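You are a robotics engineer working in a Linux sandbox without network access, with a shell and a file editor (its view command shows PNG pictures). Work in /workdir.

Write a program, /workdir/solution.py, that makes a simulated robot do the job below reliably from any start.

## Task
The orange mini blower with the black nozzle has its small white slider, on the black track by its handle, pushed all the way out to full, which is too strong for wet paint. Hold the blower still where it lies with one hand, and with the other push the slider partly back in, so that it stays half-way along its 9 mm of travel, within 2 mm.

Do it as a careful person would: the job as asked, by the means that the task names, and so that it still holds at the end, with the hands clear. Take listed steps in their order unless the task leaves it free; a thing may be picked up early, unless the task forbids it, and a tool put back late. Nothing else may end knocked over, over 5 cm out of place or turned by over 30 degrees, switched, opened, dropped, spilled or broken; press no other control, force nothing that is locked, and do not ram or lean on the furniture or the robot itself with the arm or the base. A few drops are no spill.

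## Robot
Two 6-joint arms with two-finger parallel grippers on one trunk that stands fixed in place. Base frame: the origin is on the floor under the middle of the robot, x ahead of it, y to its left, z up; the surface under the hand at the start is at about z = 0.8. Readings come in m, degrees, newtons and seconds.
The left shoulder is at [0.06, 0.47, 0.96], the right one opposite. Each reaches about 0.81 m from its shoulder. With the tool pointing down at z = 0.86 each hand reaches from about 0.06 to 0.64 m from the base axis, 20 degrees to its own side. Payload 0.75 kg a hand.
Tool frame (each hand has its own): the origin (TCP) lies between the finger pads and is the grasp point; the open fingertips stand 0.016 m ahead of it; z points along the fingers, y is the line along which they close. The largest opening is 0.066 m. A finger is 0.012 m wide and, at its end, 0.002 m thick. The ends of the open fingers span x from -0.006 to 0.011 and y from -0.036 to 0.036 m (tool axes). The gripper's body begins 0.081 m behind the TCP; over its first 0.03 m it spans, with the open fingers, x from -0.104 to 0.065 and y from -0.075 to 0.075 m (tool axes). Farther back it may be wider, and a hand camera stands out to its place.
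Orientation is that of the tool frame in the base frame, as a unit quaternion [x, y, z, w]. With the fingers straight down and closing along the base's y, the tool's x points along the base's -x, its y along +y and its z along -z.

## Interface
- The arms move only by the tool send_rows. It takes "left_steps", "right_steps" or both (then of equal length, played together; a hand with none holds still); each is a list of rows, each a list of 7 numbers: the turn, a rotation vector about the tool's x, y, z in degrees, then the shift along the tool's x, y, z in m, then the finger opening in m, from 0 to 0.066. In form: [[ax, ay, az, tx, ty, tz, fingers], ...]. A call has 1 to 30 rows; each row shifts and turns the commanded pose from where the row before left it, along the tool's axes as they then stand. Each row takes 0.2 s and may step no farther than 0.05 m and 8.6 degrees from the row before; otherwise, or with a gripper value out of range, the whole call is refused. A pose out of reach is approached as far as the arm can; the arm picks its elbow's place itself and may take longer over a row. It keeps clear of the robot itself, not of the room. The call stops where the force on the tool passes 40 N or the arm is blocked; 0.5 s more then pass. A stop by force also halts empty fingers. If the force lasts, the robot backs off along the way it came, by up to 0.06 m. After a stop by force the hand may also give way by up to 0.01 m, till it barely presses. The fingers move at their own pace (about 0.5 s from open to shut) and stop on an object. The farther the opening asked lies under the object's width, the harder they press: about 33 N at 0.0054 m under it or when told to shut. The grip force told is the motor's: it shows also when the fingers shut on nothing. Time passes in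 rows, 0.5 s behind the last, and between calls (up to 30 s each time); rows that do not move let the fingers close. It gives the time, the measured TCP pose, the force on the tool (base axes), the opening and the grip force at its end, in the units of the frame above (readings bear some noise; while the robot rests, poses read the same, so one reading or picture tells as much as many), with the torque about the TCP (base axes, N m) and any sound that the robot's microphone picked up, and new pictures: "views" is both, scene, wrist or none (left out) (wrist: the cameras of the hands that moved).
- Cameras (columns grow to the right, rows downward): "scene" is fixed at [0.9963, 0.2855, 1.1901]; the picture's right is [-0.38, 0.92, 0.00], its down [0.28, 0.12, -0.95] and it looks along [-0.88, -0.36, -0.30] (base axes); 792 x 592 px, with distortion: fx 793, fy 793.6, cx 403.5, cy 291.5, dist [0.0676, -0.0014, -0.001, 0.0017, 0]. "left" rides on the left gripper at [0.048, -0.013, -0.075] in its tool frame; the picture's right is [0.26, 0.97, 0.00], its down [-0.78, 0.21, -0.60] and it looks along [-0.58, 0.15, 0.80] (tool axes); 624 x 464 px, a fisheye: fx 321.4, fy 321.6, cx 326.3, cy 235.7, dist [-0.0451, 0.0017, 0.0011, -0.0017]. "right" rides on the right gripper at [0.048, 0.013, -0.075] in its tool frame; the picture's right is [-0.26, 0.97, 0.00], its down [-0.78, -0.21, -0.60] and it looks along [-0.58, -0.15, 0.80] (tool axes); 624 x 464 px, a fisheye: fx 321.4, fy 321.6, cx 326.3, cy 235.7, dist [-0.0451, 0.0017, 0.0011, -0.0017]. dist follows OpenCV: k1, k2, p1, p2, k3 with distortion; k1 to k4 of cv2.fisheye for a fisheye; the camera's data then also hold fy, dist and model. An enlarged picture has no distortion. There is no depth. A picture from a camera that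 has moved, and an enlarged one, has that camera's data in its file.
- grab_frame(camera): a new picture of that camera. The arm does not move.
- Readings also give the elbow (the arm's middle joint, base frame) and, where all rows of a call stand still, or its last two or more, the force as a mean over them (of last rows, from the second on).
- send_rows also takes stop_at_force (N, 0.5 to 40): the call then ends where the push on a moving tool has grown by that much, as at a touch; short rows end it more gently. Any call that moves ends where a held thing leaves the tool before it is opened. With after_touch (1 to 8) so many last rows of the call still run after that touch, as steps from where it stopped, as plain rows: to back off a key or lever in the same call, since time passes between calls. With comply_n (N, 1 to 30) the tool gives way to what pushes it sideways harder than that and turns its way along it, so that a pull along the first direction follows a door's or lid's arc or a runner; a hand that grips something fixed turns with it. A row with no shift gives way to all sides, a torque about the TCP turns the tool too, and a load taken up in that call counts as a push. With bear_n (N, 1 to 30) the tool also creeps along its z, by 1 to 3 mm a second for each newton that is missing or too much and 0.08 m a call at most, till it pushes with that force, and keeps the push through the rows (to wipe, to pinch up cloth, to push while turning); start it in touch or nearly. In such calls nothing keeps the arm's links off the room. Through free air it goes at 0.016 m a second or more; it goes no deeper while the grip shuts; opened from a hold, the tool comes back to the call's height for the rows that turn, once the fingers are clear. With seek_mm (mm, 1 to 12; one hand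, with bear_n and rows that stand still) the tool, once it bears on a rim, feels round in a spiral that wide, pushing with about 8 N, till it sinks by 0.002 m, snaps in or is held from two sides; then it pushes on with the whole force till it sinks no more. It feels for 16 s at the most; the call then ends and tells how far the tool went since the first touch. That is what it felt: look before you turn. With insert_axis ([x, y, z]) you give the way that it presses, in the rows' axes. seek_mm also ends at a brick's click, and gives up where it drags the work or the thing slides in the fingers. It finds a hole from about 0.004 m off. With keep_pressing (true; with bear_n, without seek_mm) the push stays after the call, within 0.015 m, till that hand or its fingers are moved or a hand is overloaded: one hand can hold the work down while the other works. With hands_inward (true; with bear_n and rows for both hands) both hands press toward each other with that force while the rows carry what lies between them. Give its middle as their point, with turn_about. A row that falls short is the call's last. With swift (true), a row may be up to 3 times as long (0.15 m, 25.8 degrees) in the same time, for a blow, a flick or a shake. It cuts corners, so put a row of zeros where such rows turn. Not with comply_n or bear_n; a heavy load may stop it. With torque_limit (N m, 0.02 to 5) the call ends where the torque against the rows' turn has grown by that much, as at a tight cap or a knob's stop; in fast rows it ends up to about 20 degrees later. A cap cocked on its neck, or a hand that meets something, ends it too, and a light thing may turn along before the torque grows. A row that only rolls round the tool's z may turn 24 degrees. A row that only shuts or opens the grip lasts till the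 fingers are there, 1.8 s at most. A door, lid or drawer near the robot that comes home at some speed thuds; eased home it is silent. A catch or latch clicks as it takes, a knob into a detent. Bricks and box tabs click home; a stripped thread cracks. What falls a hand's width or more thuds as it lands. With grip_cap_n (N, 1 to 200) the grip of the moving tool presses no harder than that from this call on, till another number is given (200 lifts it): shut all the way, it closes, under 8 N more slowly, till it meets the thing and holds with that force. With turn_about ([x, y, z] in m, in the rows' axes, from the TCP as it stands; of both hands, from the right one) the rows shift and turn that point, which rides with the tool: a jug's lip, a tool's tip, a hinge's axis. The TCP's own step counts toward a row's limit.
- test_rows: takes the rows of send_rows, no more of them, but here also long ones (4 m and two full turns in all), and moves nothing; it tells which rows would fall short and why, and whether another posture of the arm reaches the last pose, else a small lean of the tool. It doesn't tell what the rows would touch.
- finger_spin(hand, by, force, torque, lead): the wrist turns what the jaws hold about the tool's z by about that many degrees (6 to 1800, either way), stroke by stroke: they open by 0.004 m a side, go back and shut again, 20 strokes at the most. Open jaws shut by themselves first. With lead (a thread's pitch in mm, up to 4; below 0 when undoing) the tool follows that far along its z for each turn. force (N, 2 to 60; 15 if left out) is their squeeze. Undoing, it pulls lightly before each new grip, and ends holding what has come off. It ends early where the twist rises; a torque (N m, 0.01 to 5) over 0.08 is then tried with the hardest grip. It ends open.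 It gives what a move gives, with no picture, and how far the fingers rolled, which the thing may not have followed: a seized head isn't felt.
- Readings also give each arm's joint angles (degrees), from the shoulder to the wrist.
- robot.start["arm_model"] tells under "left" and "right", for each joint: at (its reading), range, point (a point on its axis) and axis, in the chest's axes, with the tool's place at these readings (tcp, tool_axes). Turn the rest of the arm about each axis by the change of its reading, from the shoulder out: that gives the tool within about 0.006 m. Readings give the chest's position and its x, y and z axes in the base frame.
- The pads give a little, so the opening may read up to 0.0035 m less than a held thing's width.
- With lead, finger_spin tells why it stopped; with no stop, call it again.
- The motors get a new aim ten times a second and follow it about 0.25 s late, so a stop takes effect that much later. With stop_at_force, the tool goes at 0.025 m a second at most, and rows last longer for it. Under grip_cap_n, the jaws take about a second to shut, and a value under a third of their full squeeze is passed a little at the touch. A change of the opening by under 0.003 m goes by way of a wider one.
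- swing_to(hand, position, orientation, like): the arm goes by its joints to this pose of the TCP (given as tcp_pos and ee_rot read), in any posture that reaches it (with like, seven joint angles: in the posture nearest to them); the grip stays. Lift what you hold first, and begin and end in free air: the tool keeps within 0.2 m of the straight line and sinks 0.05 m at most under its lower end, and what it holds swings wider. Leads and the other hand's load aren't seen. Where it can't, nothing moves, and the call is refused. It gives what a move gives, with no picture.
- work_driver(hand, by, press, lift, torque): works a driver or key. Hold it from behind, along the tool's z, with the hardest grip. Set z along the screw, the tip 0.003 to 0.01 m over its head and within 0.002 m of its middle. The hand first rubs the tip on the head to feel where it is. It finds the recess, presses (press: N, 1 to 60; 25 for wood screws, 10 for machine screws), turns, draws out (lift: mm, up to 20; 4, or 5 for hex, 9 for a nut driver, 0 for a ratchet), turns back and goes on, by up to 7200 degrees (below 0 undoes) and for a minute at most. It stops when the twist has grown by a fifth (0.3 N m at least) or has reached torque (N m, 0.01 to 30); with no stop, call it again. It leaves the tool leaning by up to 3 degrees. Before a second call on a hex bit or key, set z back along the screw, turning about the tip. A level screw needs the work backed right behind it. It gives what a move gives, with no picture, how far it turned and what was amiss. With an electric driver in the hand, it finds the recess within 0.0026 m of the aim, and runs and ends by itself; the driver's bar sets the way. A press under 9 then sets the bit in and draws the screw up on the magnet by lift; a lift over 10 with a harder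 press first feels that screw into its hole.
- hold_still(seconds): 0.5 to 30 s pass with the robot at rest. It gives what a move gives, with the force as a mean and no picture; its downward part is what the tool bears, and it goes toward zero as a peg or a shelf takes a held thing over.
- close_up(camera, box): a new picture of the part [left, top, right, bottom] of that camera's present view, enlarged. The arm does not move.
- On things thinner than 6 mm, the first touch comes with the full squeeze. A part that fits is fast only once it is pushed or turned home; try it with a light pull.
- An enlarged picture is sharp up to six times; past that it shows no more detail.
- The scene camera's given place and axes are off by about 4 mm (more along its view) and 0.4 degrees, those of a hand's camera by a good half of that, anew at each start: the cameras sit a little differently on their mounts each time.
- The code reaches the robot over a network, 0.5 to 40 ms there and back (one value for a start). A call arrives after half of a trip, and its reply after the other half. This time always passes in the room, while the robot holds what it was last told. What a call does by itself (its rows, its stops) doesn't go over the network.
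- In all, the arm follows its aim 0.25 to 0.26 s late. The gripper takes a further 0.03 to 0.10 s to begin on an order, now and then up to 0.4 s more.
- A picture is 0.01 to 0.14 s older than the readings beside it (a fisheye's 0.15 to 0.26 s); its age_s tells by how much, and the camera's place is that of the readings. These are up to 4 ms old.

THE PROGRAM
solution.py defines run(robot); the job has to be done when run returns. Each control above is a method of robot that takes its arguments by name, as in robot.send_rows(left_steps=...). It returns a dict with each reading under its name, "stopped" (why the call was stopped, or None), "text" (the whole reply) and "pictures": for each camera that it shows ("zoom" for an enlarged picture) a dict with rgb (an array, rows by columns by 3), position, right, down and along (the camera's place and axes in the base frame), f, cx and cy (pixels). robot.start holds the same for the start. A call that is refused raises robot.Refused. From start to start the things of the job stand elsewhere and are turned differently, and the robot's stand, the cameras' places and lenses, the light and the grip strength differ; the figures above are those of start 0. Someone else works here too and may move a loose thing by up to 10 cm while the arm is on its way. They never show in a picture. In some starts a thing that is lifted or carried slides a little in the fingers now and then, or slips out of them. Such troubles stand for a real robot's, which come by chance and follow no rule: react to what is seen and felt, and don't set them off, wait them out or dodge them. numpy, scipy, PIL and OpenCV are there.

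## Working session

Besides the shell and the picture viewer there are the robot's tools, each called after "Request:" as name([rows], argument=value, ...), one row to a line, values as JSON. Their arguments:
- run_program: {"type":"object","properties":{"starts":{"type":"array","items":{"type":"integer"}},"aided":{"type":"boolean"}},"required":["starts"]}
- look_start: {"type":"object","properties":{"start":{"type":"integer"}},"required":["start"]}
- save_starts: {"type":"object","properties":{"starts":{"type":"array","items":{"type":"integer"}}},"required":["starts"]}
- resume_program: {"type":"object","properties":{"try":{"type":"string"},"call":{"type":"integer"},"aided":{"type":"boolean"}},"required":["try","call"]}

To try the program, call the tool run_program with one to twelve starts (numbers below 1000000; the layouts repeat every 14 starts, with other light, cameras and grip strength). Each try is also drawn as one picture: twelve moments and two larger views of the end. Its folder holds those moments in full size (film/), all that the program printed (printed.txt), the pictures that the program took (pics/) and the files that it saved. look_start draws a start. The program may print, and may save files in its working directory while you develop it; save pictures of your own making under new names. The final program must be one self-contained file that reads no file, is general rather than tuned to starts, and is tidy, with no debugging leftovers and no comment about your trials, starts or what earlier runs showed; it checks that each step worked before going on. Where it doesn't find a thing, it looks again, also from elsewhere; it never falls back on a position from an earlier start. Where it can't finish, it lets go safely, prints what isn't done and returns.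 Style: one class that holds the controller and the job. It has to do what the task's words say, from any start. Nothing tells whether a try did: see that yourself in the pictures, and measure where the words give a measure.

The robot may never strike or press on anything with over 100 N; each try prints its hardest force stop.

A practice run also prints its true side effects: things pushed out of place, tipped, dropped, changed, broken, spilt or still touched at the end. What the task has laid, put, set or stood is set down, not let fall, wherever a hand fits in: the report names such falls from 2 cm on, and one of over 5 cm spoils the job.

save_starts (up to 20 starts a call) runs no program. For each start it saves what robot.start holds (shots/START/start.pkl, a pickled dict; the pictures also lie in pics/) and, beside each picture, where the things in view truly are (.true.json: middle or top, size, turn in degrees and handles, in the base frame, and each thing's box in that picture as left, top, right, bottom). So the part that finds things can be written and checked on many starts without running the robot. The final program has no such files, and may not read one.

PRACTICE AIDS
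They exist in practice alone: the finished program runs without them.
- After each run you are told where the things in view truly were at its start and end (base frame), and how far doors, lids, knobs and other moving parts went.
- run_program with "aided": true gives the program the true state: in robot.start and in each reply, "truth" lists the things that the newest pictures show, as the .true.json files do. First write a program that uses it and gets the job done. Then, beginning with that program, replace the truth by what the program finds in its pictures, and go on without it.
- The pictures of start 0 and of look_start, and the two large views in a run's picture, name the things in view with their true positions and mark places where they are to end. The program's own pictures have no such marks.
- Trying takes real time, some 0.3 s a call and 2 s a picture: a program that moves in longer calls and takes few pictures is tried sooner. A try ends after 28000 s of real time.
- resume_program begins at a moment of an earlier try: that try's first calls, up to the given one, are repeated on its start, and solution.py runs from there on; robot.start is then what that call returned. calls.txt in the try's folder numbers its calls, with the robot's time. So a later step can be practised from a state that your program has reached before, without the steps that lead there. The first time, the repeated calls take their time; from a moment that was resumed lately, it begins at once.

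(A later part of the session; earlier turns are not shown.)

Request:
run_program(starts=[100,101,102,103,104,105,106,107,108,109,110,111], aided=false)

```text
start 100: the program ran to its end; ended at 92 s after 79 calls; force stops 0; side effects: none; picture: runs/018_start100/film.png
truly, at the start (base frame, m): mini blower middle [0.424, -0.047, 0.824], turned 177.0 degrees; blower switch middle [0.365, -0.072, 0.844], slid to 0.009 (shut 0.0, open 0.009); blower cord middle [0.452, 0.224, 0.807]; wet coaster middle [0.595, 0.205, 0.863], turned 110.0 degrees; yoghurt pot middle [0.595, 0.205, 0.83], turned 30.0 degrees; mouth tube middle [0.621, 0.021, 0.811], turned -86.0 degrees; wet coaster middle [0.585, 0.335, 0.863], turned 70.0 degrees; yoghurt pot middle [0.585, 0.335, 0.83], turned 30.0 degrees; yoghurt pot middle [0.557, -0.328, 0.83], turned 170.0 degrees; oval painting middle [0.622, -0.318, 0.863], turned -105.0 degrees; yoghurt pot middle [0.656, -0.216, 0.83], turned -70.0 degrees
truly, at the end (base frame, m): mini blower middle [0.424, -0.047, 0.824], turned 179.0 degrees; blower switch middle [0.37, -0.073, 0.844], slid to 0.0045 (shut 0.0, open 0.009); blower cord middle [0.452, 0.224, 0.807]; wet coaster middle [0.595, 0.205, 0.863], turned 110.0 degrees; yoghurt pot middle [0.557, -0.328, 0.83], turned 170.0 degrees; yoghurt pot middle [0.595, 0.205, 0.83], turned 30.0 degrees; wet coaster middle [0.585, 0.335, 0.863], turned 70.0 degrees; oval painting middle [0.622, -0.318, 0.863], turned -105.0 degrees; yoghurt pot middle [0.585, 0.335, 0.83], turned 30.0 degrees; yoghurt pot middle [0.656, -0.216, 0.83], turned -70.0 degrees; mouth tube middle [0.621, 0.021, 0.811], turned -86.0 degrees
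truly, parts that move: blower switch slides from 0 (shut) to 9 (open) mm: 9 at the start, 4.5 to 9 on the way, 4.5 at the end
Done: the slider is 4.5 mm out; half-way is 4.5 mm.

start 101: the program ran to its end; ended at 94 s after 73 calls; force stops 0; side effects: none; picture: runs/018_start101/film.png
truly, at the start (base frame, m): mini blower middle [0.45, -0.168, 0.824], turned 10.0 degrees; blower switch middle [0.503, -0.132, 0.843], slid to 0.009 (shut 0.0, open 0.009); blower cord middle [0.506, 0.114, 0.809]; wet coaster middle [0.595, 0.155, 0.863], turned 110.0 degrees; yoghurt pot middle [0.595, 0.155, 0.83], turned 30.0 degrees; yoghurt pot middle [0.557, -0.377, 0.83], turned 170.0 degrees; mouth tube middle [0.621, -0.028, 0.811], turned -86.0 degrees; oval painting middle [0.622, -0.368, 0.863], turned -105.0 degrees; wet coaster middle [0.585, 0.285, 0.863], turned 70.0 degrees; yoghurt pot middle [0.656, -0.266, 0.83], turned -70.0 degrees; yoghurt pot middle [0.585, 0.285, 0.83], turned 30.0 degrees
truly, at the end (base frame, m): mini blower middle [0.449, -0.169, 0.824], turned 8.0 degrees; blower switch middle [0.498, -0.134, 0.843], slid to 0.0042 (shut 0.0, open 0.009); blower cord middle [0.506, 0.114, 0.809]; wet coaster middle [0.595, 0.155, 0.863], turned 110.0 degrees; yoghurt pot middle [0.557, -0.377, 0.83], turned 170.0 degrees; yoghurt pot middle [0.595, 0.155, 0.83], turned 30.0 degrees; wet coaster middle [0.585, 0.285, 0.863], turned 70.0 degrees; oval painting middle [0.622, -0.368, 0.863], turned -105.0 degrees; yoghurt pot middle [0.585, 0.285, 0.83], turned 30.0 degrees; yoghurt pot middle [0.656, -0.266, 0.83], turned -70.0 degrees; mouth tube middle [0.621, -0.028, 0.811], turned -86.0 degrees; blower plug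 middle [0.532, 0.49, 0.845], turned -90.0 degrees
truly, parts that move: blower switch slides from 0 (shut) to 9 (open) mm: 9 at the start, 4.2 to 9 on the way, 4.2 at the end
Done: the slider is 4.4 mm out; half-way is 4.5 mm.

start 102: the program ran to its end; ended at 100 s after 85 calls; force stops 0; side effects: none; picture: runs/018_start102/film.png
truly, at the start (base frame, m): mini blower middle [0.406, -0.127, 0.824], turned -21.0 degrees; blower switch middle [0.47, -0.122, 0.843], slid to 0.009 (shut 0.0, open 0.009); blower cord middle [0.498, 0.068, 0.807]; yoghurt pot middle [0.557, -0.427, 0.83], turned 170.0 degrees; wet coaster middle [0.595, 0.105, 0.863], turned 110.0 degrees; oval painting middle [0.622, -0.418, 0.863], turned -105.0 degrees; yoghurt pot middle [0.595, 0.105, 0.83], turned 30.0 degrees; yoghurt pot middle [0.656, -0.316, 0.83], turned -70.0 degrees; mouth tube middle [0.621, -0.078, 0.811], turned -86.0 degrees; wet coaster middle [0.585, 0.235, 0.863], turned 70.0 degrees; yoghurt pot middle [0.585, 0.235, 0.83], turned 30.0 degrees
truly, at the end (base frame, m): mini blower middle [0.406, -0.127, 0.824], turned -20.0 degrees; blower switch middle [0.467, -0.121, 0.843], slid to 0.0052 (shut 0.0, open 0.009); blower cord middle [0.498, 0.068, 0.807]; wet coaster middle [0.595, 0.105, 0.863], turned 110.0 degrees; wet coaster middle [0.585, 0.235, 0.863], turned 70.0 degrees; yoghurt pot middle [0.595, 0.105, 0.83], turned 30.0 degrees; yoghurt pot middle [0.585, 0.235, 0.83], turned 30.0 degrees; yoghurt pot middle [0.557, -0.427, 0.83], turned 170.0 degrees; mouth tube middle [0.621, -0.078, 0.811], turned -86.0 degrees; oval painting middle [0.622, -0.418, 0.863], turned -105.0 degrees; yoghurt pot middle [0.656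, -0.316, 0.83], turned -70.0 degrees; blower plug middle [0.532, 0.44, 0.845], turned -90.0 degrees
truly, parts that move: blower switch slides from 0 (shut) to 9 (open) mm: 9 at the start, 5.2 to 9 on the way, 5.2 at the end
Done: the slider is 5.1 mm out; half-way is 4.5 mm.

start 103: the program ran to its end; ended at 92 s after 75 calls; force stops 0; side effects: none; picture: runs/018_start103/film.png
truly, at the start (base frame, m): mini blower middle [0.44, -0.101, 0.824], turned -126.0 degrees; blower switch middle [0.429, -0.164, 0.843], slid to 0.009 (shut 0.0, open 0.009); blower cord middle [0.509, 0.111, 0.807]; wet coaster middle [0.645, 0.155, 0.863], turned 110.0 degrees; yoghurt pot middle [0.645, 0.155, 0.83], turned 30.0 degrees; mouth tube middle [0.671, -0.029, 0.811], turned -86.0 degrees; wet coaster middle [0.635, 0.285, 0.863], turned 70.0 degrees; yoghurt pot middle [0.607, -0.378, 0.83], turned 170.0 degrees; yoghurt pot middle [0.635, 0.285, 0.83], turned 30.0 degrees; oval painting middle [0.672, -0.368, 0.863], turned -105.0 degrees
truly, at the end (base frame, m): mini blower middle [0.44, -0.102, 0.824], turned -125.0 degrees; blower switch middle [0.432, -0.162, 0.843], slid to 0.0052 (shut 0.0, open 0.009); blower cord middle [0.51, 0.11, 0.807]; wet coaster middle [0.645, 0.155, 0.863], turned 110.0 degrees; yoghurt pot middle [0.607, -0.378, 0.83], turned 170.0 degrees; wet coaster middle [0.635, 0.285, 0.863], turned 70.0 degrees; yoghurt pot middle [0.645, 0.155, 0.83], turned 30.0 degrees; yoghurt pot middle [0.635, 0.285, 0.83], turned 30.0 degrees; oval painting middle [0.672, -0.368, 0.863], turned -105.0 degrees; yoghurt pot middle [0.706, -0.266, 0.83], turned -70.0 degrees; mouth tube middle [0.671, -0.029, 0.811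], turned -86.0 degrees
truly, parts that move: blower switch slides from 0 (shut) to 9 (open) mm: 9 at the start, 5.2 to 9 on the way, 5.2 at the end
Done: the slider is 5.1 mm out; half-way is 4.5 mm.

start 104: the program ran to its end; ended at 92 s after 73 calls; force stops 0; side effects: none; picture: runs/018_start104/film.png
truly, at the start (base frame, m): mini blower middle [0.384, -0.076, 0.824], turned -94.0 degrees; blower switch middle [0.407, -0.136, 0.843], slid to 0.009 (shut 0.0, open 0.009); blower cord middle [0.498, 0.066, 0.807]; wet coaster middle [0.645, 0.105, 0.863], turned 110.0 degrees; yoghurt pot middle [0.645, 0.105, 0.83], turned 30.0 degrees; yoghurt pot middle [0.607, -0.427, 0.83], turned 170.0 degrees; wet coaster middle [0.635, 0.235, 0.863], turned 70.0 degrees; mouth tube middle [0.671, -0.078, 0.811], turned -86.0 degrees; yoghurt pot middle [0.635, 0.235, 0.83], turned 30.0 degrees; oval painting middle [0.672, -0.418, 0.863], turned -105.0 degrees; yoghurt pot middle [0.706, -0.316, 0.83], turned -70.0 degrees
truly, at the end (base frame, m): mini blower middle [0.385, -0.077, 0.824], turned -95.0 degrees; blower switch middle [0.407, -0.133, 0.843], slid to 0.0046 (shut 0.0, open 0.009); blower cord middle [0.498, 0.066, 0.807]; wet coaster middle [0.635, 0.235, 0.863], turned 70.0 degrees; wet coaster middle [0.645, 0.105, 0.863], turned 110.0 degrees; yoghurt pot middle [0.635, 0.235, 0.83], turned 30.0 degrees; yoghurt pot middle [0.645, 0.105, 0.83], turned 30.0 degrees; yoghurt pot middle [0.607, -0.427, 0.83], turned 170.0 degrees; mouth tube middle [0.671, -0.078, 0.811], turned -86.0 degrees; blower plug middle [0.582, 0.44, 0.845], turned -90.0 degrees; oval painting middle [0.672, -0.418, 0.863], turned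 -105.0 degrees; yoghurt pot middle [0.706, -0.316, 0.83], turned -70.0 degrees
truly, parts that move: blower switch slides from 0 (shut) to 9 (open) mm: 9 at the start, 4.6 to 9 on the way, 4.6 at the end
Done: the slider is 4.7 mm out; half-way is 4.5 mm.

start 105: the program ran to its end; ended at 95 s after 79 calls; force stops 0; side effects: none; picture: runs/018_start105/film.png
truly, at the start (base frame, m): mini blower middle [0.441, -0.1, 0.824], turned 154.0 degrees; blower switch middle [0.377, -0.1, 0.843], slid to 0.009 (shut 0.0, open 0.009); blower cord middle [0.473, 0.207, 0.807]; yoghurt pot middle [0.557, -0.328, 0.83], turned 170.0 degrees; oval painting middle [0.622, -0.318, 0.863], turned -105.0 degrees; wet coaster middle [0.595, 0.205, 0.863], turned 110.0 degrees; yoghurt pot middle [0.595, 0.205, 0.83], turned 30.0 degrees; mouth tube middle [0.621, 0.021, 0.811], turned -86.0 degrees; yoghurt pot middle [0.64, -0.407, 0.83], turned 50.0 degrees; yoghurt pot middle [0.656, -0.216, 0.83], turned -70.0 degrees; wet coaster middle [0.585, 0.335, 0.863], turned 70.0 degrees; yoghurt pot middle [0.585, 0.335, 0.83], turned 30.0 degrees
truly, at the end (base frame, m): mini blower middle [0.441, -0.099, 0.824], turned 155.0 degrees; blower switch middle [0.381, -0.101, 0.843], slid to 0.0049 (shut 0.0, open 0.009); blower cord middle [0.473, 0.207, 0.807]; yoghurt pot middle [0.557, -0.328, 0.83], turned 170.0 degrees; wet coaster middle [0.595, 0.205, 0.863], turned 110.0 degrees; yoghurt pot middle [0.595, 0.205, 0.83], turned 30.0 degrees; oval painting middle [0.622, -0.318, 0.863], turned -105.0 degrees; wet coaster middle [0.585, 0.335, 0.863], turned 70.0 degrees; yoghurt pot middle [0.656, -0.216, 0.83], turned -70.0 degrees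; yoghurt pot middle [0.585, 0.335, 0.83], turned 30.0 degrees; mouth tube middle [0.621, 0.021, 0.811], turned -86.0 degrees; yoghurt pot middle [0.64, -0.407, 0.83], turned 50.0 degrees
truly, parts that move: blower switch slides from 0 (shut) to 9 (open) mm: 9 at the start, 4.9 to 9 on the way, 4.9 at the end
Done: the slider is 4.9 mm out; half-way is 4.5 mm.

start 106: the program ran to its end; ended at 88 s after 73 calls; force stops 0; side effects: none; picture: runs/018_start106/film.png
truly, at the start (base frame, m): mini blower middle [0.415, -0.103, 0.824], turned -37.0 degrees; blower switch middle [0.478, -0.116, 0.843], slid to 0.009 (shut 0.0, open 0.009); blower cord middle [0.528, 0.106, 0.807]; wet coaster middle [0.645, 0.155, 0.863], turned 110.0 degrees; yoghurt pot middle [0.645, 0.155, 0.83], turned 30.0 degrees; yoghurt pot middle [0.607, -0.378, 0.83], turned 170.0 degrees; mouth tube middle [0.671, -0.029, 0.811], turned -86.0 degrees; oval painting middle [0.672, -0.368, 0.863], turned -105.0 degrees; wet coaster middle [0.635, 0.285, 0.863], turned 70.0 degrees; yoghurt pot middle [0.635, 0.285, 0.83], turned 30.0 degrees; yoghurt pot middle [0.706, -0.266, 0.83], turned -70.0 degrees
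truly, at the end (base frame, m): mini blower middle [0.416, -0.103, 0.824], turned -38.0 degrees; blower switch middle [0.476, -0.115, 0.843], slid to 0.0049 (shut 0.0, open 0.009); blower cord middle [0.528, 0.106, 0.807]; wet coaster middle [0.645, 0.155, 0.863], turned 110.0 degrees; yoghurt pot middle [0.607, -0.378, 0.83], turned 170.0 degrees; wet coaster middle [0.635, 0.285, 0.863], turned 70.0 degrees; yoghurt pot middle [0.645, 0.155, 0.83], turned 30.0 degrees; yoghurt pot middle [0.635, 0.285, 0.83], turned 30.0 degrees; oval painting middle [0.672, -0.368, 0.863], turned -105.0 degrees; yoghurt pot middle [0.706, -0.266, 0.83], turned -70.0 degrees; mouth tube middle [0.671, -0.029, 0.811], turned -86.0 degrees
truly, parts that move: blower switch slides from 0 (shut) to 9 (open) mm: 9 at the start, 4.9 to 9 on the way, 4.9 at the end
Done: the slider is 5.0 mm out; half-way is 4.5 mm.

start 107: the program ran to its end; ended at 102 s after 81 calls; force stops 0; side effects: none; picture: runs/018_start107/film.png
truly, at the start (base frame, m): mini blower middle [0.437, -0.171, 0.824], turned 123.0 degrees; blower switch middle [0.383, -0.137, 0.843], slid to 0.009 (shut 0.0, open 0.009); yoghurt pot middle [0.557, -0.378, 0.83], turned 170.0 degrees; oval painting middle [0.622, -0.368, 0.863], turned -105.0 degrees; blower cord middle [0.492, 0.125, 0.806]; cup of white paint middle [0.628, -0.636, 0.824], turned -50.0 degrees; yoghurt pot middle [0.656, -0.266, 0.83], turned -70.0 degrees; wet coaster middle [0.595, 0.155, 0.863], turned 110.0 degrees; cup of black paint middle [0.535, -0.745, 0.843], turned -90.0 degrees; yoghurt pot middle [0.595, 0.155, 0.83], turned 30.0 degrees; mouth tube middle [0.621, -0.029, 0.811], turned -86.0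 degrees; cup of magenta paint middle [0.716, -0.622, 0.824], turned -90.0 degrees; cup of purple paint middle [0.645, -0.73, 0.824], turned -159.0 degrees; wet coaster middle [0.585, 0.285, 0.863], turned 70.0 degrees
truly, at the end (base frame, m): mini blower middle [0.437, -0.17, 0.824], turned 123.0 degrees; blower switch middle [0.385, -0.14, 0.843], slid to 0.0052 (shut 0.0, open 0.009); blower cord middle [0.492, 0.126, 0.806]; wet coaster middle [0.595, 0.155, 0.863], turned 110.0 degrees; yoghurt pot middle [0.557, -0.378, 0.83], turned 170.0 degrees; yoghurt pot middle [0.595, 0.155, 0.83], turned 30.0 degrees; wet coaster middle [0.585, 0.285, 0.863], turned 70.0 degrees; oval painting middle [0.622, -0.368, 0.863], turned -105.0 degrees; yoghurt pot middle [0.585, 0.285, 0.83], turned 30.0 degrees; yoghurt pot middle [0.656, -0.266, 0.83], turned -70.0 degrees; mouth tube middle [0.621, -0.029, 0.811], turned -86.0 degrees; blower plug middle [0.532, 0.49, 0.845], turned -90.0 degrees
truly, parts that move: blower switch slides from 0 (shut) to 9 (open) mm: 9 at the start, 5.2 to 9 on the way, 5.2 at the end
Done: the slider is 5.1 mm out; half-way is 4.5 mm.

start 108: the program ran to its end; ended at 92 s after 77 calls; force stops 0; side effects: none; picture: runs/018_start108/film.png
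truly, at the start (base frame, m): mini blower middle [0.419, -0.009, 0.825], turned 34.0 degrees; blower switch middle [0.451, 0.046, 0.845], slid to 0.009 (shut 0.0, open 0.009); blower cord middle [0.502, 0.15, 0.807]; wet coaster middle [0.595, 0.155, 0.863], turned 110.0 degrees; yoghurt pot middle [0.595, 0.155, 0.83], turned 30.0 degrees; mouth tube middle [0.621, -0.029, 0.811], turned -86.0 degrees; wet coaster middle [0.585, 0.285, 0.863], turned 70.0 degrees; yoghurt pot middle [0.585, 0.285, 0.83], turned 30.0 degrees; yoghurt pot middle [0.557, -0.378, 0.83], turned 170.0 degrees; yoghurt pot middle [0.656, -0.266, 0.83], turned -70.0 degrees; oval painting middle [0.622, -0.368, 0.863], turned -105.0 degrees; blower plug middle [0.532, 0.49, 0.845], turned -90.0 degrees
truly, at the end (base frame, m): mini blower middle [0.418, -0.008, 0.825], turned 32.0 degrees; blower switch middle [0.449, 0.044, 0.845], slid to 0.005 (shut 0.0, open 0.009); blower cord middle [0.502, 0.15, 0.807]; wet coaster middle [0.595, 0.155, 0.863], turned 110.0 degrees; wet coaster middle [0.585, 0.285, 0.863], turned 70.0 degrees; yoghurt pot middle [0.595, 0.155, 0.83], turned 30.0 degrees; yoghurt pot middle [0.585, 0.285, 0.83], turned 30.0 degrees; yoghurt pot middle [0.557, -0.378, 0.83], turned 170.0 degrees; oval painting middle [0.622, -0.368, 0.863], turned -105.0 degrees; yoghurt pot middle [0.656, -0.266, 0.83], turned -70.0 degrees; mouth tube middle [0.621, -0.029, 0.811], turned -86.0 degrees; blower plug middle [0.532, 0.49, 0.845], turned -90.0 degrees
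truly, parts that move: blower switch slides from 0 (shut) to 9 (open) mm: 9 at the start, 5 to 9 on the way, 5 at the end; spinner knob turns from 0 (shut) to 90 (open) degrees: 0 at the start, 0 to 0 on the way, 0 at the end
Done: the slider is 4.9 mm out; half-way is 4.5 mm.

start 109: the program ran to its end; ended at 85 s after 79 calls; force stops 0; side effects: none; picture: runs/018_start109/film.png
truly, at the start (base frame, m): mini blower middle [0.332, 0.024, 0.824], turned 54.0 degrees; blower switch middle [0.345, 0.087, 0.843], slid to 0.009 (shut 0.0, open 0.009); blower cord middle [0.47, 0.191, 0.806]; wet coaster middle [0.595, 0.205, 0.863], turned 110.0 degrees; yoghurt pot middle [0.595, 0.205, 0.83], turned 30.0 degrees; wet coaster middle [0.585, 0.335, 0.863], turned 70.0 degrees; yoghurt pot middle [0.585, 0.335, 0.83], turned 30.0 degrees; mouth tube middle [0.621, 0.021, 0.811], turned -86.0 degrees; yoghurt pot middle [0.557, -0.328, 0.83], turned 170.0 degrees
truly, at the end (base frame, m): mini blower middle [0.332, 0.025, 0.824], turned 53.0 degrees; blower switch middle [0.343, 0.084, 0.843], slid to 0.0052 (shut 0.0, open 0.009); blower cord middle [0.47, 0.191, 0.806]; wet coaster middle [0.595, 0.205, 0.863], turned 110.0 degrees; yoghurt pot middle [0.595, 0.205, 0.83], turned 30.0 degrees; wet coaster middle [0.585, 0.335, 0.863], turned 70.0 degrees; yoghurt pot middle [0.557, -0.328, 0.83], turned 170.0 degrees; yoghurt pot middle [0.585, 0.335, 0.83], turned 30.0 degrees; oval painting middle [0.622, -0.318, 0.863], turned -105.0 degrees; yoghurt pot middle [0.656, -0.216, 0.83], turned -70.0 degrees; mouth tube middle [0.621, 0.021, 0.811], turned -86.0 degrees; blower plug middle [0.532, 0.54, 0.845], turned -90.0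 degrees
truly, parts that move: blower switch slides from 0 (shut) to 9 (open) mm: 9 at the start, 5.2 to 9 on the way, 5.2 at the end
Done: the slider is 5.2 mm out; half-way is 4.5 mm.

start 110: the program ran to its end; ended at 90 s after 75 calls; force stops 0; side effects: none; picture: runs/018_start110/film.png
truly, at the start (base frame, m): mini blower middle [0.386, -0.126, 0.824], turned 9.0 degrees; blower switch middle [0.44, -0.09, 0.843], slid to 0.009 (shut 0.0, open 0.009); blower cord middle [0.494, 0.107, 0.806]; wet coaster middle [0.595, 0.155, 0.863], turned 110.0 degrees; yoghurt pot middle [0.595, 0.155, 0.83], turned 30.0 degrees; mouth tube middle [0.621, -0.028, 0.811], turned -86.0 degrees; yoghurt pot middle [0.557, -0.377, 0.83], turned 170.0 degrees; wet coaster middle [0.585, 0.285, 0.863], turned 70.0 degrees; oval painting middle [0.622, -0.368, 0.863], turned -105.0 degrees; yoghurt pot middle [0.585, 0.285, 0.83], turned 30.0 degrees; yoghurt pot middle [0.656, -0.266, 0.83], turned -70.0 degrees
truly, at the end (base frame, m): mini blower middle [0.387, -0.124, 0.824], turned 6.0 degrees; blower switch middle [0.438, -0.092, 0.843], slid to 0.0048 (shut 0.0, open 0.009); blower cord middle [0.494, 0.107, 0.806]; wet coaster middle [0.595, 0.155, 0.863], turned 110.0 degrees; yoghurt pot middle [0.557, -0.377, 0.83], turned 170.0 degrees; yoghurt pot middle [0.595, 0.155, 0.83], turned 30.0 degrees; wet coaster middle [0.585, 0.285, 0.863], turned 70.0 degrees; yoghurt pot middle [0.585, 0.285, 0.83], turned 30.0 degrees; oval painting middle [0.622, -0.368, 0.863], turned -105.0 degrees; yoghurt pot middle [0.656, -0.266, 0.83], turned -70.0 degrees; mouth tube middle [0.621, -0.028, 0.811], turned -86.0 degrees; blower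 plug middle [0.532, 0.49, 0.845], turned -90.0 degrees
truly, parts that move: blower switch slides from 0 (shut) to 9 (open) mm: 9 at the start, 4.8 to 9 on the way, 4.8 at the end
Done: the slider is 4.9 mm out; half-way is 4.5 mm.

start 111: the program ran to its end; ended at 93 s after 71 calls; force stops 0; side effects: none; picture: runs/018_start111/film.png
truly, at the start (base frame, m): mini blower middle [0.377, -0.136, 0.824], turned -156.0 degrees; blower switch middle [0.335, -0.184, 0.843], slid to 0.009 (shut 0.0, open 0.009); blower cord middle [0.45, 0.066, 0.807]; yoghurt pot middle [0.557, -0.427, 0.83], turned 170.0 degrees; oval painting middle [0.622, -0.418, 0.863], turned -105.0 degrees; wet coaster middle [0.595, 0.105, 0.863], turned 110.0 degrees; yoghurt pot middle [0.595, 0.105, 0.83], turned 30.0 degrees; yoghurt pot middle [0.656, -0.316, 0.83], turned -70.0 degrees; mouth tube middle [0.621, -0.078, 0.811], turned -86.0 degrees; wet coaster middle [0.585, 0.235, 0.863], turned 70.0 degrees; yoghurt pot middle [0.585, 0.235, 0.83], turned 30.0 degrees
truly, at the end (base frame, m): mini blower middle [0.376, -0.136, 0.824], turned -154.0 degrees; blower switch middle [0.339, -0.184, 0.843], slid to 0.0049 (shut 0.0, open 0.009); blower cord middle [0.449, 0.067, 0.807]; wet coaster middle [0.595, 0.105, 0.863], turned 110.0 degrees; wet coaster middle [0.585, 0.235, 0.863], turned 70.0 degrees; yoghurt pot middle [0.595, 0.105, 0.83], turned 30.0 degrees; yoghurt pot middle [0.585, 0.235, 0.83], turned 30.0 degrees; yoghurt pot middle [0.557, -0.427, 0.83], turned 170.0 degrees; oval painting middle [0.622, -0.418, 0.863], turned -105.0 degrees; yoghurt pot middle [0.656, -0.316, 0.83], turned -70.0 degrees; mouth tube middle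 [0.621, -0.078, 0.811], turned -86.0 degrees; blower plug middle [0.532, 0.44, 0.845], turned -90.0 degrees
truly, parts that move: blower switch slides from 0 (shut) to 9 (open) mm: 9 at the start, 4.9 to 9 on the way, 4.9 at the end
Done: the slider is 4.9 mm out; half-way is 4.5 mm.
```

View /workdir/runs/018_start107/film.png

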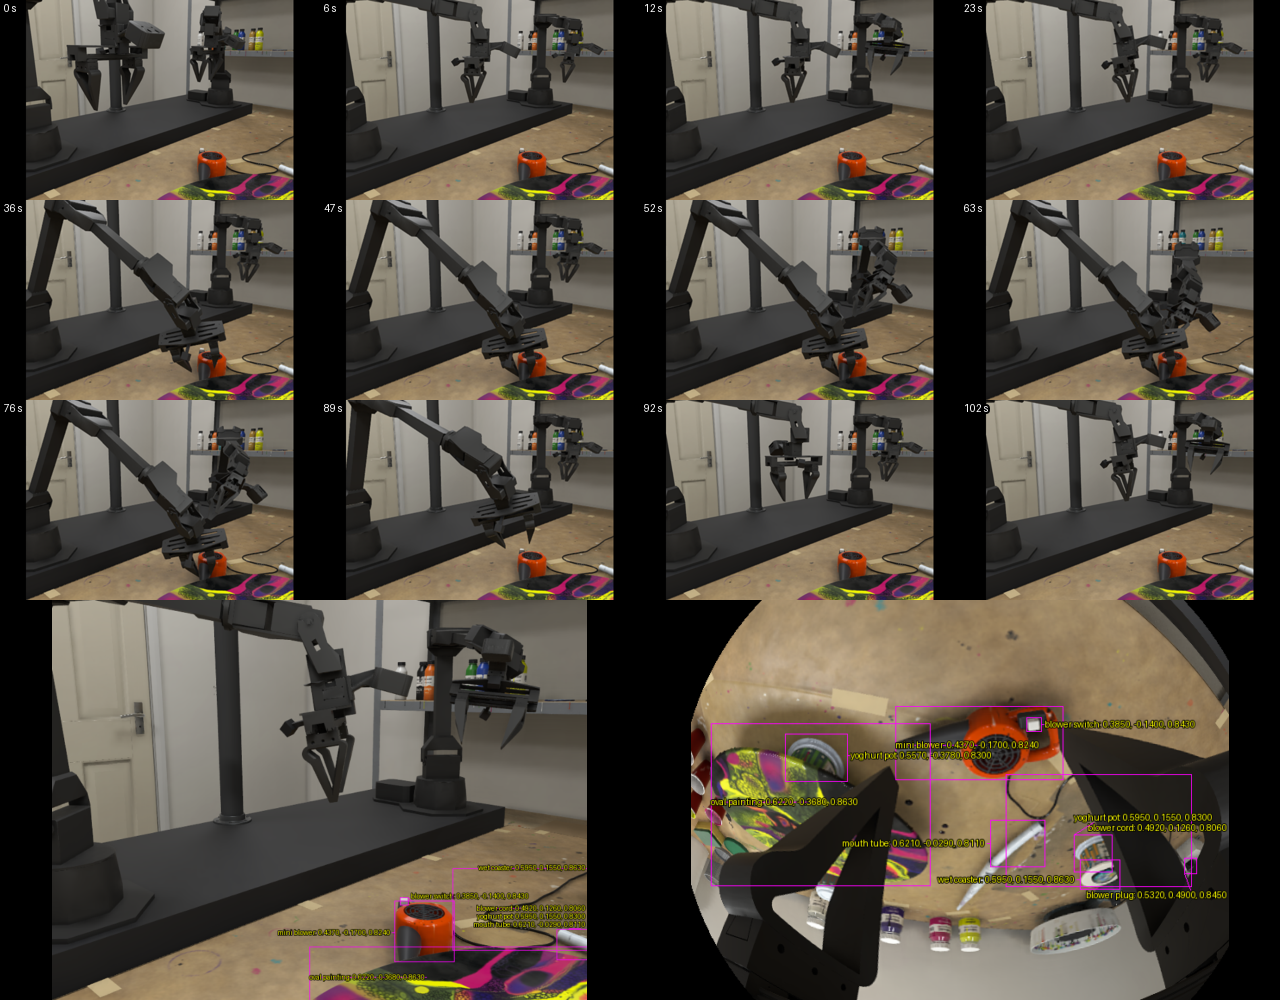

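Request:
run_program(starts=[112,113,214,315,416,517,618,719,820,921,1022,1123], aided=false)

```text
start 112: the program ran to its end; ended at 88 s after 73 calls; force stops 0; side effects: none; picture: runs/019_start112/film.png
truly, at the start (base frame, m): mini blower middle [0.472, 0.013, 0.824], turned 79.0 degrees; blower switch middle [0.456, 0.075, 0.843], slid to 0.009 (shut 0.0, open 0.009); blower cord middle [0.513, 0.242, 0.808]; wet coaster middle [0.595, 0.255, 0.863], turned 110.0 degrees; yoghurt pot middle [0.595, 0.255, 0.83], turned 30.0 degrees; wet coaster middle [0.585, 0.385, 0.863], turned 70.0 degrees; yoghurt pot middle [0.585, 0.385, 0.83], turned 30.0 degrees; mouth tube middle [0.621, 0.072, 0.811], turned -86.0 degrees; yoghurt pot middle [0.557, -0.277, 0.83], turned 170.0 degrees; oval painting middle [0.622, -0.268, 0.863], turned -105.0 degrees
truly, at the end (base frame, m): mini blower middle [0.472, 0.013, 0.824], turned 79.0 degrees; blower switch middle [0.455, 0.071, 0.843], slid to 0.004 (shut 0.0, open 0.009); blower cord middle [0.513, 0.242, 0.808]; wet coaster middle [0.595, 0.255, 0.863], turned 110.0 degrees; yoghurt pot middle [0.557, -0.277, 0.83], turned 170.0 degrees; yoghurt pot middle [0.595, 0.255, 0.83], turned 30.0 degrees; oval painting middle [0.622, -0.268, 0.863], turned -105.0 degrees; wet coaster middle [0.585, 0.385, 0.863], turned 70.0 degrees; mouth tube middle [0.621, 0.072, 0.811], turned -86.0 degrees; yoghurt pot middle [0.656, -0.166, 0.83], turned -70.0 degrees; yoghurt pot middle [0.585, 0.385, 0.83], turned 30.0 degrees
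truly, parts that move: blower switch slides from 0 (shut) to 9 (open) mm: 9 at the start, 4 to 9 on the way, 4 at the end
Done: the slider is 4.0 mm out; half-way is 4.5 mm.

start 113: the program ran to its end; ended at 93 s after 75 calls; force stops 0; side effects: none; picture: runs/019_start113/film.png
truly, at the start (base frame, m): mini blower middle [0.434, -0.034, 0.824], turned 109.0 degrees; blower switch middle [0.389, 0.012, 0.843], slid to 0.009 (shut 0.0, open 0.009); blower cord middle [0.496, 0.197, 0.806]; wet coaster middle [0.595, 0.205, 0.863], turned 110.0 degrees; yoghurt pot middle [0.595, 0.205, 0.83], turned 30.0 degrees; yoghurt pot middle [0.557, -0.328, 0.83], turned 170.0 degrees; wet coaster middle [0.585, 0.335, 0.863], turned 70.0 degrees; mouth tube middle [0.621, 0.021, 0.811], turned -86.0 degrees; yoghurt pot middle [0.585, 0.335, 0.83], turned 30.0 degrees; oval painting middle [0.622, -0.318, 0.863], turned -105.0 degrees; yoghurt pot middle [0.656, -0.216, 0.83], turned -70.0 degrees
truly, at the end (base frame, m): mini blower middle [0.434, -0.033, 0.824], turned 110.0 degrees; blower switch middle [0.39, 0.009, 0.843], slid to 0.0048 (shut 0.0, open 0.009); blower cord middle [0.496, 0.197, 0.806]; wet coaster middle [0.595, 0.205, 0.863], turned 110.0 degrees; yoghurt pot middle [0.557, -0.328, 0.83], turned 170.0 degrees; yoghurt pot middle [0.595, 0.205, 0.83], turned 30.0 degrees; wet coaster middle [0.585, 0.335, 0.863], turned 70.0 degrees; oval painting middle [0.622, -0.318, 0.863], turned -105.0 degrees; yoghurt pot middle [0.585, 0.335, 0.83], turned 30.0 degrees; yoghurt pot middle [0.656, -0.216, 0.83], turned -70.0 degrees; mouth tube middle [0.621, 0.021, 0.811], turned -86.0 degrees; blower plug middle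 [0.532, 0.54, 0.845], turned -90.0 degrees
truly, parts that move: blower switch slides from 0 (shut) to 9 (open) mm: 9 at the start, 4.8 to 9 on the way, 4.8 at the end
Done: the slider is 4.9 mm out; half-way is 4.5 mm.

start 214: the program ran to its end; ended at 103 s after 87 calls; force stops 0; side effects: none; picture: runs/019_start214/film.png
truly, at the start (base frame, m): mini blower middle [0.406, -0.127, 0.824], turned -21.0 degrees; blower switch middle [0.47, -0.122, 0.843], slid to 0.009 (shut 0.0, open 0.009); blower cord middle [0.498, 0.068, 0.807]; wet coaster middle [0.595, 0.105, 0.863], turned 110.0 degrees; yoghurt pot middle [0.595, 0.105, 0.83], turned 30.0 degrees; wet coaster middle [0.585, 0.235, 0.863], turned 70.0 degrees; yoghurt pot middle [0.585, 0.235, 0.83], turned 30.0 degrees; mouth tube middle [0.621, -0.078, 0.811], turned -86.0 degrees; yoghurt pot middle [0.557, -0.427, 0.83], turned 170.0 degrees
truly, at the end (base frame, m): mini blower middle [0.406, -0.128, 0.824], turned -20.0 degrees; blower switch middle [0.466, -0.121, 0.843], slid to 0.0046 (shut 0.0, open 0.009); blower cord middle [0.498, 0.068, 0.807]; wet coaster middle [0.595, 0.105, 0.863], turned 110.0 degrees; wet coaster middle [0.585, 0.235, 0.863], turned 70.0 degrees; yoghurt pot middle [0.595, 0.105, 0.83], turned 30.0 degrees; yoghurt pot middle [0.585, 0.235, 0.83], turned 30.0 degrees; yoghurt pot middle [0.557, -0.427, 0.83], turned 170.0 degrees; mouth tube middle [0.621, -0.078, 0.811], turned -86.0 degrees; oval painting middle [0.622, -0.418, 0.863], turned -105.0 degrees; yoghurt pot middle [0.656, -0.316, 0.83], turned -70.0 degrees; blower plug middle [0.532, 0.44, 0.845], turned -90.0 degrees
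truly, parts that move: blower switch slides from 0 (shut) to 9 (open) mm: 9 at the start, 4.6 to 9 on the way, 4.6 at the end
Done: the slider is 4.6 mm out; half-way is 4.5 mm.

start 315: the program ran to its end; ended at 104 s after 89 calls; force stops 0; side effects: none; picture: runs/019_start315/film.png
truly, at the start (base frame, m): mini blower middle [0.441, -0.1, 0.824], turned 154.0 degrees; blower switch middle [0.377, -0.1, 0.843], slid to 0.009 (shut 0.0, open 0.009); blower cord middle [0.473, 0.207, 0.807]; wet coaster middle [0.595, 0.205, 0.863], turned 110.0 degrees; yoghurt pot middle [0.595, 0.205, 0.83], turned 30.0 degrees; mouth tube middle [0.621, 0.021, 0.811], turned -86.0 degrees; wet coaster middle [0.585, 0.335, 0.863], turned 70.0 degrees; yoghurt pot middle [0.557, -0.328, 0.83], turned 170.0 degrees; yoghurt pot middle [0.585, 0.335, 0.83], turned 30.0 degrees; oval painting middle [0.622, -0.318, 0.863], turned -105.0 degrees; yoghurt pot middle [0.656, -0.216, 0.83], turned -70.0 degrees
truly, at the end (base frame, m): mini blower middle [0.441, -0.1, 0.824], turned 153.0 degrees; blower switch middle [0.38, -0.1, 0.843], slid to 0.005 (shut 0.0, open 0.009); blower cord middle [0.474, 0.207, 0.807]; yoghurt pot middle [0.557, -0.328, 0.83], turned 170.0 degrees; wet coaster middle [0.595, 0.205, 0.863], turned 110.0 degrees; yoghurt pot middle [0.595, 0.205, 0.83], turned 30.0 degrees; oval painting middle [0.622, -0.318, 0.863], turned -105.0 degrees; wet coaster middle [0.585, 0.335, 0.863], turned 70.0 degrees; yoghurt pot middle [0.656, -0.216, 0.83], turned -70.0 degrees; yoghurt pot middle [0.585, 0.335, 0.83], turned 30.0 degrees; mouth tube middle [0.621, 0.021, 0.811], turned -86.0 degrees
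truly, parts that move: blower switch slides from 0 (shut) to 9 (open) mm: 9 at the start, 5 to 9 on the way, 5 at the end
Done: the slider is 5.0 mm out; half-way is 4.5 mm.

start 416: the program ran to its end; ended at 92 s after 75 calls; force stops 0; side effects: none; picture: runs/019_start416/film.png
truly, at the start (base frame, m): mini blower middle [0.419, -0.009, 0.825], turned 34.0 degrees; blower switch middle [0.451, 0.046, 0.845], slid to 0.009 (shut 0.0, open 0.009); blower cord middle [0.502, 0.15, 0.807]; wet coaster middle [0.585, 0.285, 0.863], turned 70.0 degrees; wet coaster middle [0.595, 0.155, 0.863], turned 110.0 degrees; yoghurt pot middle [0.585, 0.285, 0.83], turned 30.0 degrees; yoghurt pot middle [0.595, 0.155, 0.83], turned 30.0 degrees; blower plug middle [0.532, 0.49, 0.845], turned -90.0 degrees; spinner plug middle [0.625, 0.49, 0.845], turned -90.0 degrees; mouth tube middle [0.621, -0.029, 0.811], turned -86.0 degrees
truly, at the end (base frame, m): mini blower middle [0.418, -0.008, 0.825], turned 32.0 degrees; blower switch middle [0.448, 0.043, 0.845], slid to 0.0042 (shut 0.0, open 0.009); blower cord middle [0.502, 0.15, 0.807]; wet coaster middle [0.595, 0.155, 0.863], turned 110.0 degrees; wet coaster middle [0.585, 0.285, 0.863], turned 70.0 degrees; yoghurt pot middle [0.595, 0.155, 0.83], turned 30.0 degrees; yoghurt pot middle [0.585, 0.285, 0.83], turned 30.0 degrees; yoghurt pot middle [0.557, -0.378, 0.83], turned 170.0 degrees; oval painting middle [0.622, -0.368, 0.863], turned -105.0 degrees; yoghurt pot middle [0.656, -0.266, 0.83], turned -70.0 degrees; mouth tube middle [0.621, -0.029, 0.811], turned -86.0 degrees; blower plug middle [0.532, 0.49, 0.845], turned -90.0 degrees
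truly, parts that move: blower switch slides from 0 (shut) to 9 (open) mm: 9 at the start, 4.2 to 9 on the way, 4.2 at the end; spinner knob turns from 0 (shut) to 90 (open) degrees: 0 at the start, 0 to 0 on the way, 0 at the end
Done: the slider is 4.1 mm out; half-way is 4.5 mm.

start 517: the program ran to its end; ended at 92 s after 73 calls; force stops 0; side effects: none; picture: runs/019_start517/film.png
truly, at the start (base frame, m): mini blower middle [0.377, -0.136, 0.824], turned -156.0 degrees; blower switch middle [0.335, -0.184, 0.843], slid to 0.009 (shut 0.0, open 0.009); blower cord middle [0.45, 0.066, 0.807]; wet coaster middle [0.595, 0.105, 0.863], turned 110.0 degrees; yoghurt pot middle [0.595, 0.105, 0.83], turned 30.0 degrees; yoghurt pot middle [0.557, -0.427, 0.83], turned 170.0 degrees; mouth tube middle [0.621, -0.078, 0.811], turned -86.0 degrees; oval painting middle [0.622, -0.418, 0.863], turned -105.0 degrees; wet coaster middle [0.585, 0.235, 0.863], turned 70.0 degrees; yoghurt pot middle [0.585, 0.235, 0.83], turned 30.0 degrees
truly, at the end (base frame, m): mini blower middle [0.375, -0.136, 0.824], turned -155.0 degrees; blower switch middle [0.338, -0.184, 0.843], slid to 0.005 (shut 0.0, open 0.009); blower cord middle [0.449, 0.067, 0.807]; wet coaster middle [0.595, 0.105, 0.863], turned 110.0 degrees; wet coaster middle [0.585, 0.235, 0.863], turned 70.0 degrees; yoghurt pot middle [0.595, 0.105, 0.83], turned 30.0 degrees; yoghurt pot middle [0.585, 0.235, 0.83], turned 30.0 degrees; yoghurt pot middle [0.557, -0.427, 0.83], turned 170.0 degrees; oval painting middle [0.622, -0.418, 0.863], turned -105.0 degrees; yoghurt pot middle [0.656, -0.316, 0.83], turned -70.0 degrees; mouth tube middle [0.621, -0.078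, 0.811], turned -86.0 degrees; blower plug middle [0.532, 0.44, 0.845], turned -90.0 degrees
truly, parts that move: blower switch slides from 0 (shut) to 9 (open) mm: 9 at the start, 5 to 9 on the way, 5 at the end
Done: the slider is 5.0 mm out; half-way is 4.5 mm.

start 618: the program ran to its end; ended at 93 s after 86 calls; force stops 0; side effects: none; picture: runs/019_start618/film.png
truly, at the start (base frame, m): mini blower middle [0.424, -0.047, 0.824], turned 177.0 degrees; blower switch middle [0.365, -0.072, 0.844], slid to 0.009 (shut 0.0, open 0.009); blower cord middle [0.452, 0.224, 0.807]; wet coaster middle [0.595, 0.205, 0.863], turned 110.0 degrees; yoghurt pot middle [0.595, 0.205, 0.83], turned 30.0 degrees; mouth tube middle [0.621, 0.022, 0.811], turned -86.0 degrees; wet coaster middle [0.585, 0.335, 0.863], turned 70.0 degrees; yoghurt pot middle [0.585, 0.335, 0.83], turned 30.0 degrees; yoghurt pot middle [0.557, -0.327, 0.83], turned 170.0 degrees; oval painting middle [0.622, -0.318, 0.863], turned -105.0 degrees; yoghurt pot middle [0.656, -0.216, 0.83], turned -70.0 degrees
truly, at the end (base frame, m): mini blower middle [0.425, -0.048, 0.824], turned 178.0 degrees; blower switch middle [0.37, -0.073, 0.843], slid to 0.0043 (shut 0.0, open 0.009); blower cord middle [0.452, 0.224, 0.807]; wet coaster middle [0.595, 0.205, 0.863], turned 110.0 degrees; yoghurt pot middle [0.557, -0.327, 0.83], turned 170.0 degrees; yoghurt pot middle [0.595, 0.205, 0.83], turned 30.0 degrees; wet coaster middle [0.585, 0.335, 0.863], turned 70.0 degrees; oval painting middle [0.622, -0.318, 0.863], turned -105.0 degrees; yoghurt pot middle [0.585, 0.335, 0.83], turned 30.0 degrees; yoghurt pot middle [0.656, -0.216, 0.83], turned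 -70.0 degrees; mouth tube middle [0.621, 0.022, 0.811], turned -86.0 degrees
truly, parts that move: blower switch slides from 0 (shut) to 9 (open) mm: 9 at the start, 4.3 to 9 on the way, 4.3 at the end
Trouble: the right hand was stopped (stopped in row 1 (right hand): the held thing left the tool; the commanded pose is now the measured one).
Done: the slider is 4.3 mm out; half-way is 4.5 mm.

start 719: the program ran to its end; ended at 88 s after 71 calls; force stops 0; side effects: none; picture: runs/019_start719/film.png
truly, at the start (base frame, m): mini blower middle [0.44, -0.101, 0.824], turned -126.0 degrees; blower switch middle [0.429, -0.164, 0.843], slid to 0.009 (shut 0.0, open 0.009); blower cord middle [0.509, 0.111, 0.807]; wet coaster middle [0.645, 0.155, 0.863], turned 110.0 degrees; yoghurt pot middle [0.607, -0.378, 0.83], turned 170.0 degrees; yoghurt pot middle [0.645, 0.155, 0.83], turned 30.0 degrees; mouth tube middle [0.671, -0.029, 0.811], turned -86.0 degrees; wet coaster middle [0.635, 0.285, 0.863], turned 70.0 degrees; oval painting middle [0.672, -0.368, 0.863], turned -105.0 degrees; yoghurt pot middle [0.635, 0.285, 0.83], turned 30.0 degrees; yoghurt pot middle [0.706, -0.266, 0.83], turned -70.0 degrees
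truly, at the end (base frame, m): mini blower middle [0.44, -0.101, 0.824], turned -125.0 degrees; blower switch middle [0.431, -0.161, 0.843], slid to 0.0051 (shut 0.0, open 0.009); blower cord middle [0.509, 0.111, 0.807]; wet coaster middle [0.645, 0.155, 0.863], turned 110.0 degrees; yoghurt pot middle [0.607, -0.378, 0.83], turned 170.0 degrees; wet coaster middle [0.635, 0.285, 0.863], turned 70.0 degrees; yoghurt pot middle [0.645, 0.155, 0.83], turned 30.0 degrees; yoghurt pot middle [0.635, 0.285, 0.83], turned 30.0 degrees; oval painting middle [0.672, -0.368, 0.863], turned -105.0 degrees; yoghurt pot middle [0.706, -0.266, 0.83], turned -70.0 degrees; mouth tube middle [0.671, -0.029, 0.811], turned -86.0 degrees
truly, parts that move: blower switch slides from 0 (shut) to 9 (open) mm: 9 at the start, 5.1 to 9 on the way, 5.1 at the end
Done: the slider is 5.4 mm out; half-way is 4.5 mm.

start 820: the program ran to its end; ended at 90 s after 77 calls; force stops 0; side effects: none; picture: runs/019_start820/film.png
truly, at the start (base frame, m): mini blower middle [0.415, -0.103, 0.824], turned -37.0 degrees; blower switch middle [0.478, -0.116, 0.843], slid to 0.009 (shut 0.0, open 0.009); blower cord middle [0.528, 0.106, 0.807]; yoghurt pot middle [0.607, -0.378, 0.83], turned 170.0 degrees; oval painting middle [0.672, -0.368, 0.863], turned -105.0 degrees; wet coaster middle [0.645, 0.155, 0.863], turned 110.0 degrees; yoghurt pot middle [0.706, -0.266, 0.83], turned -70.0 degrees; yoghurt pot middle [0.645, 0.155, 0.83], turned 30.0 degrees; mouth tube middle [0.671, -0.029, 0.811], turned -86.0 degrees; wet coaster middle [0.635, 0.285, 0.863], turned 70.0 degrees; yoghurt pot middle [0.635, 0.285, 0.83], turned 30.0 degrees; spare paint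 cup middle [0.606, -0.639, 0.824], turned -90.0 degrees; cup of white paint middle [0.678, -0.636, 0.824], turned -50.0 degrees
truly, at the end (base frame, m): mini blower middle [0.416, -0.104, 0.824], turned -37.0 degrees; blower switch middle [0.475, -0.115, 0.843], slid to 0.0046 (shut 0.0, open 0.009); blower cord middle [0.528, 0.106, 0.807]; wet coaster middle [0.645, 0.155, 0.863], turned 110.0 degrees; yoghurt pot middle [0.607, -0.378, 0.83], turned 170.0 degrees; wet coaster middle [0.635, 0.285, 0.863], turned 70.0 degrees; yoghurt pot middle [0.645, 0.155, 0.83], turned 30.0 degrees; yoghurt pot middle [0.635, 0.285, 0.83], turned 30.0 degrees; oval painting middle [0.672, -0.368, 0.863], turned -105.0 degrees; yoghurt pot middle [0.706, -0.266, 0.83], turned -70.0 degrees; mouth tube middle [0.671, -0.029, 0.811], turned -86.0 degrees
truly, parts that move: blower switch slides from 0 (shut) to 9 (open) mm: 9 at the start, 4.6 to 9 on the way, 4.6 at the end
Done: the slider is 4.6 mm out; half-way is 4.5 mm.

start 921: the program ran to its end; ended at 95 s after 79 calls; force stops 0; side effects: none; picture: runs/019_start921/film.png
truly, at the start (base frame, m): mini blower middle [0.332, 0.024, 0.824], turned 54.0 degrees; blower switch middle [0.345, 0.087, 0.843], slid to 0.009 (shut 0.0, open 0.009); blower cord middle [0.47, 0.191, 0.806]; wet coaster middle [0.595, 0.205, 0.863], turned 110.0 degrees; wet coaster middle [0.585, 0.335, 0.863], turned 70.0 degrees; yoghurt pot middle [0.595, 0.205, 0.83], turned 30.0 degrees; yoghurt pot middle [0.585, 0.335, 0.83], turned 30.0 degrees; mouth tube middle [0.621, 0.021, 0.811], turned -86.0 degrees; yoghurt pot middle [0.656, -0.216, 0.83], turned -70.0 degrees; yoghurt pot middle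 [0.557, -0.328, 0.83], turned 170.0 degrees; blower plug middle [0.532, 0.54, 0.845], turned -90.0 degrees; oval painting middle [0.622, -0.318, 0.863], turned -105.0 degrees
truly, at the end (base frame, m): mini blower middle [0.333, 0.026, 0.824], turned 54.0 degrees; blower switch middle [0.342, 0.085, 0.843], slid to 0.0045 (shut 0.0, open 0.009); blower cord middle [0.47, 0.191, 0.806]; wet coaster middle [0.595, 0.205, 0.863], turned 110.0 degrees; yoghurt pot middle [0.595, 0.205, 0.83], turned 30.0 degrees; wet coaster middle [0.585, 0.335, 0.863], turned 70.0 degrees; yoghurt pot middle [0.557, -0.328, 0.83], turned 170.0 degrees; yoghurt pot middle [0.585, 0.335, 0.83], turned 30.0 degrees; oval painting middle [0.622, -0.318, 0.863], turned -105.0 degrees; yoghurt pot middle [0.656, -0.216, 0.83], turned -70.0 degrees; mouth tube middle [0.621, 0.021, 0.811], turned -86.0 degrees; blower plug middle [0.532, 0.54, 0.845], turned -90.0 degrees; yoghurt pot middle [0.64, -0.407, 0.83], turned 50.0 degrees
truly, parts that move: blower switch slides from 0 (shut) to 9 (open) mm: 9 at the start, 4.5 to 9 on the way, 4.5 at the end
Done: the slider is 4.4 mm out; half-way is 4.5 mm.

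start 1022: the program ran to its end; ended at 94 s after 79 calls; force stops 0; side effects: none; picture: runs/019_start1022/film.png
truly, at the start (base frame, m): mini blower middle [0.472, 0.013, 0.824], turned 79.0 degrees; blower switch middle [0.456, 0.075, 0.843], slid to 0.009 (shut 0.0, open 0.009); blower cord middle [0.513, 0.242, 0.808]; wet coaster middle [0.595, 0.255, 0.863], turned 110.0 degrees; yoghurt pot middle [0.595, 0.255, 0.83], turned 30.0 degrees; wet coaster middle [0.585, 0.385, 0.863], turned 70.0 degrees; yoghurt pot middle [0.557, -0.278, 0.83], turned 170.0 degrees; mouth tube middle [0.621, 0.071, 0.811], turned -86.0 degrees; yoghurt pot middle [0.585, 0.385, 0.83], turned 30.0 degrees; oval painting middle [0.622, -0.268, 0.863], turned -105.0 degrees
truly, at the end (base frame, m): mini blower middle [0.472, 0.014, 0.824], turned 79.0 degrees; blower switch middle [0.456, 0.072, 0.843], slid to 0.0046 (shut 0.0, open 0.009); blower cord middle [0.513, 0.242, 0.808]; wet coaster middle [0.595, 0.255, 0.863], turned 110.0 degrees; yoghurt pot middle [0.557, -0.278, 0.83], turned 170.0 degrees; yoghurt pot middle [0.595, 0.255, 0.83], turned 30.0 degrees; oval painting middle [0.622, -0.268, 0.863], turned -105.0 degrees; wet coaster middle [0.585, 0.385, 0.863], turned 70.0 degrees; mouth tube middle [0.621, 0.071, 0.811], turned -86.0 degrees; yoghurt pot middle [0.585, 0.385, 0.83], turned 30.0 degrees; yoghurt pot middle [0.656, -0.166, 0.83], turned -70.0 degrees
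truly, parts that move: blower switch slides from 0 (shut) to 9 (open) mm: 9 at the start, 4.6 to 9 on the way, 4.6 at the end
Done: the slider is 4.5 mm out; half-way is 4.5 mm.

start 1123: the program ran to its end; ended at 99 s after 77 calls; force stops 0; side effects: none; picture: runs/019_start1123/film.png
truly, at the start (base frame, m): mini blower middle [0.45, -0.168, 0.824], turned 10.0 degrees; blower switch middle [0.503, -0.132, 0.843], slid to 0.009 (shut 0.0, open 0.009); blower cord middle [0.506, 0.114, 0.809]; wet coaster middle [0.595, 0.155, 0.863], turned 110.0 degrees; yoghurt pot middle [0.595, 0.155, 0.83], turned 30.0 degrees; mouth tube middle [0.621, -0.029, 0.811], turned -86.0 degrees; wet coaster middle [0.585, 0.285, 0.863], turned 70.0 degrees; yoghurt pot middle [0.585, 0.285, 0.83], turned 30.0 degrees; yoghurt pot middle [0.557, -0.378, 0.83], turned 170.0 degrees; oval painting middle [0.622, -0.368, 0.863], turned -105.0 degrees; yoghurt pot middle [0.656, -0.266, 0.83], turned -70.0 degrees
truly, at the end (base frame, m): mini blower middle [0.45, -0.169, 0.824], turned 8.0 degrees; blower switch middle [0.499, -0.135, 0.843], slid to 0.0044 (shut 0.0, open 0.009); blower cord middle [0.506, 0.114, 0.809]; wet coaster middle [0.595, 0.155, 0.863], turned 110.0 degrees; yoghurt pot middle [0.557, -0.378, 0.83], turned 170.0 degrees; yoghurt pot middle [0.595, 0.155, 0.83], turned 30.0 degrees; wet coaster middle [0.585, 0.285, 0.863], turned 70.0 degrees; oval painting middle [0.622, -0.368, 0.863], turned -105.0 degrees; yoghurt pot middle [0.585, 0.285, 0.83], turned 30.0 degrees; yoghurt pot middle [0.656, -0.266, 0.83], turned -70.0 degrees; mouth tube middle [0.621, -0.029, 0.811], turned -86.0 degrees
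truly, parts that move: blower switch slides from 0 (shut) to 9 (open) mm: 9 at the start, 4.4 to 9 on the way, 4.4 at the end
Done: the slider is 4.5 mm out; half-way is 4.5 mm.
```

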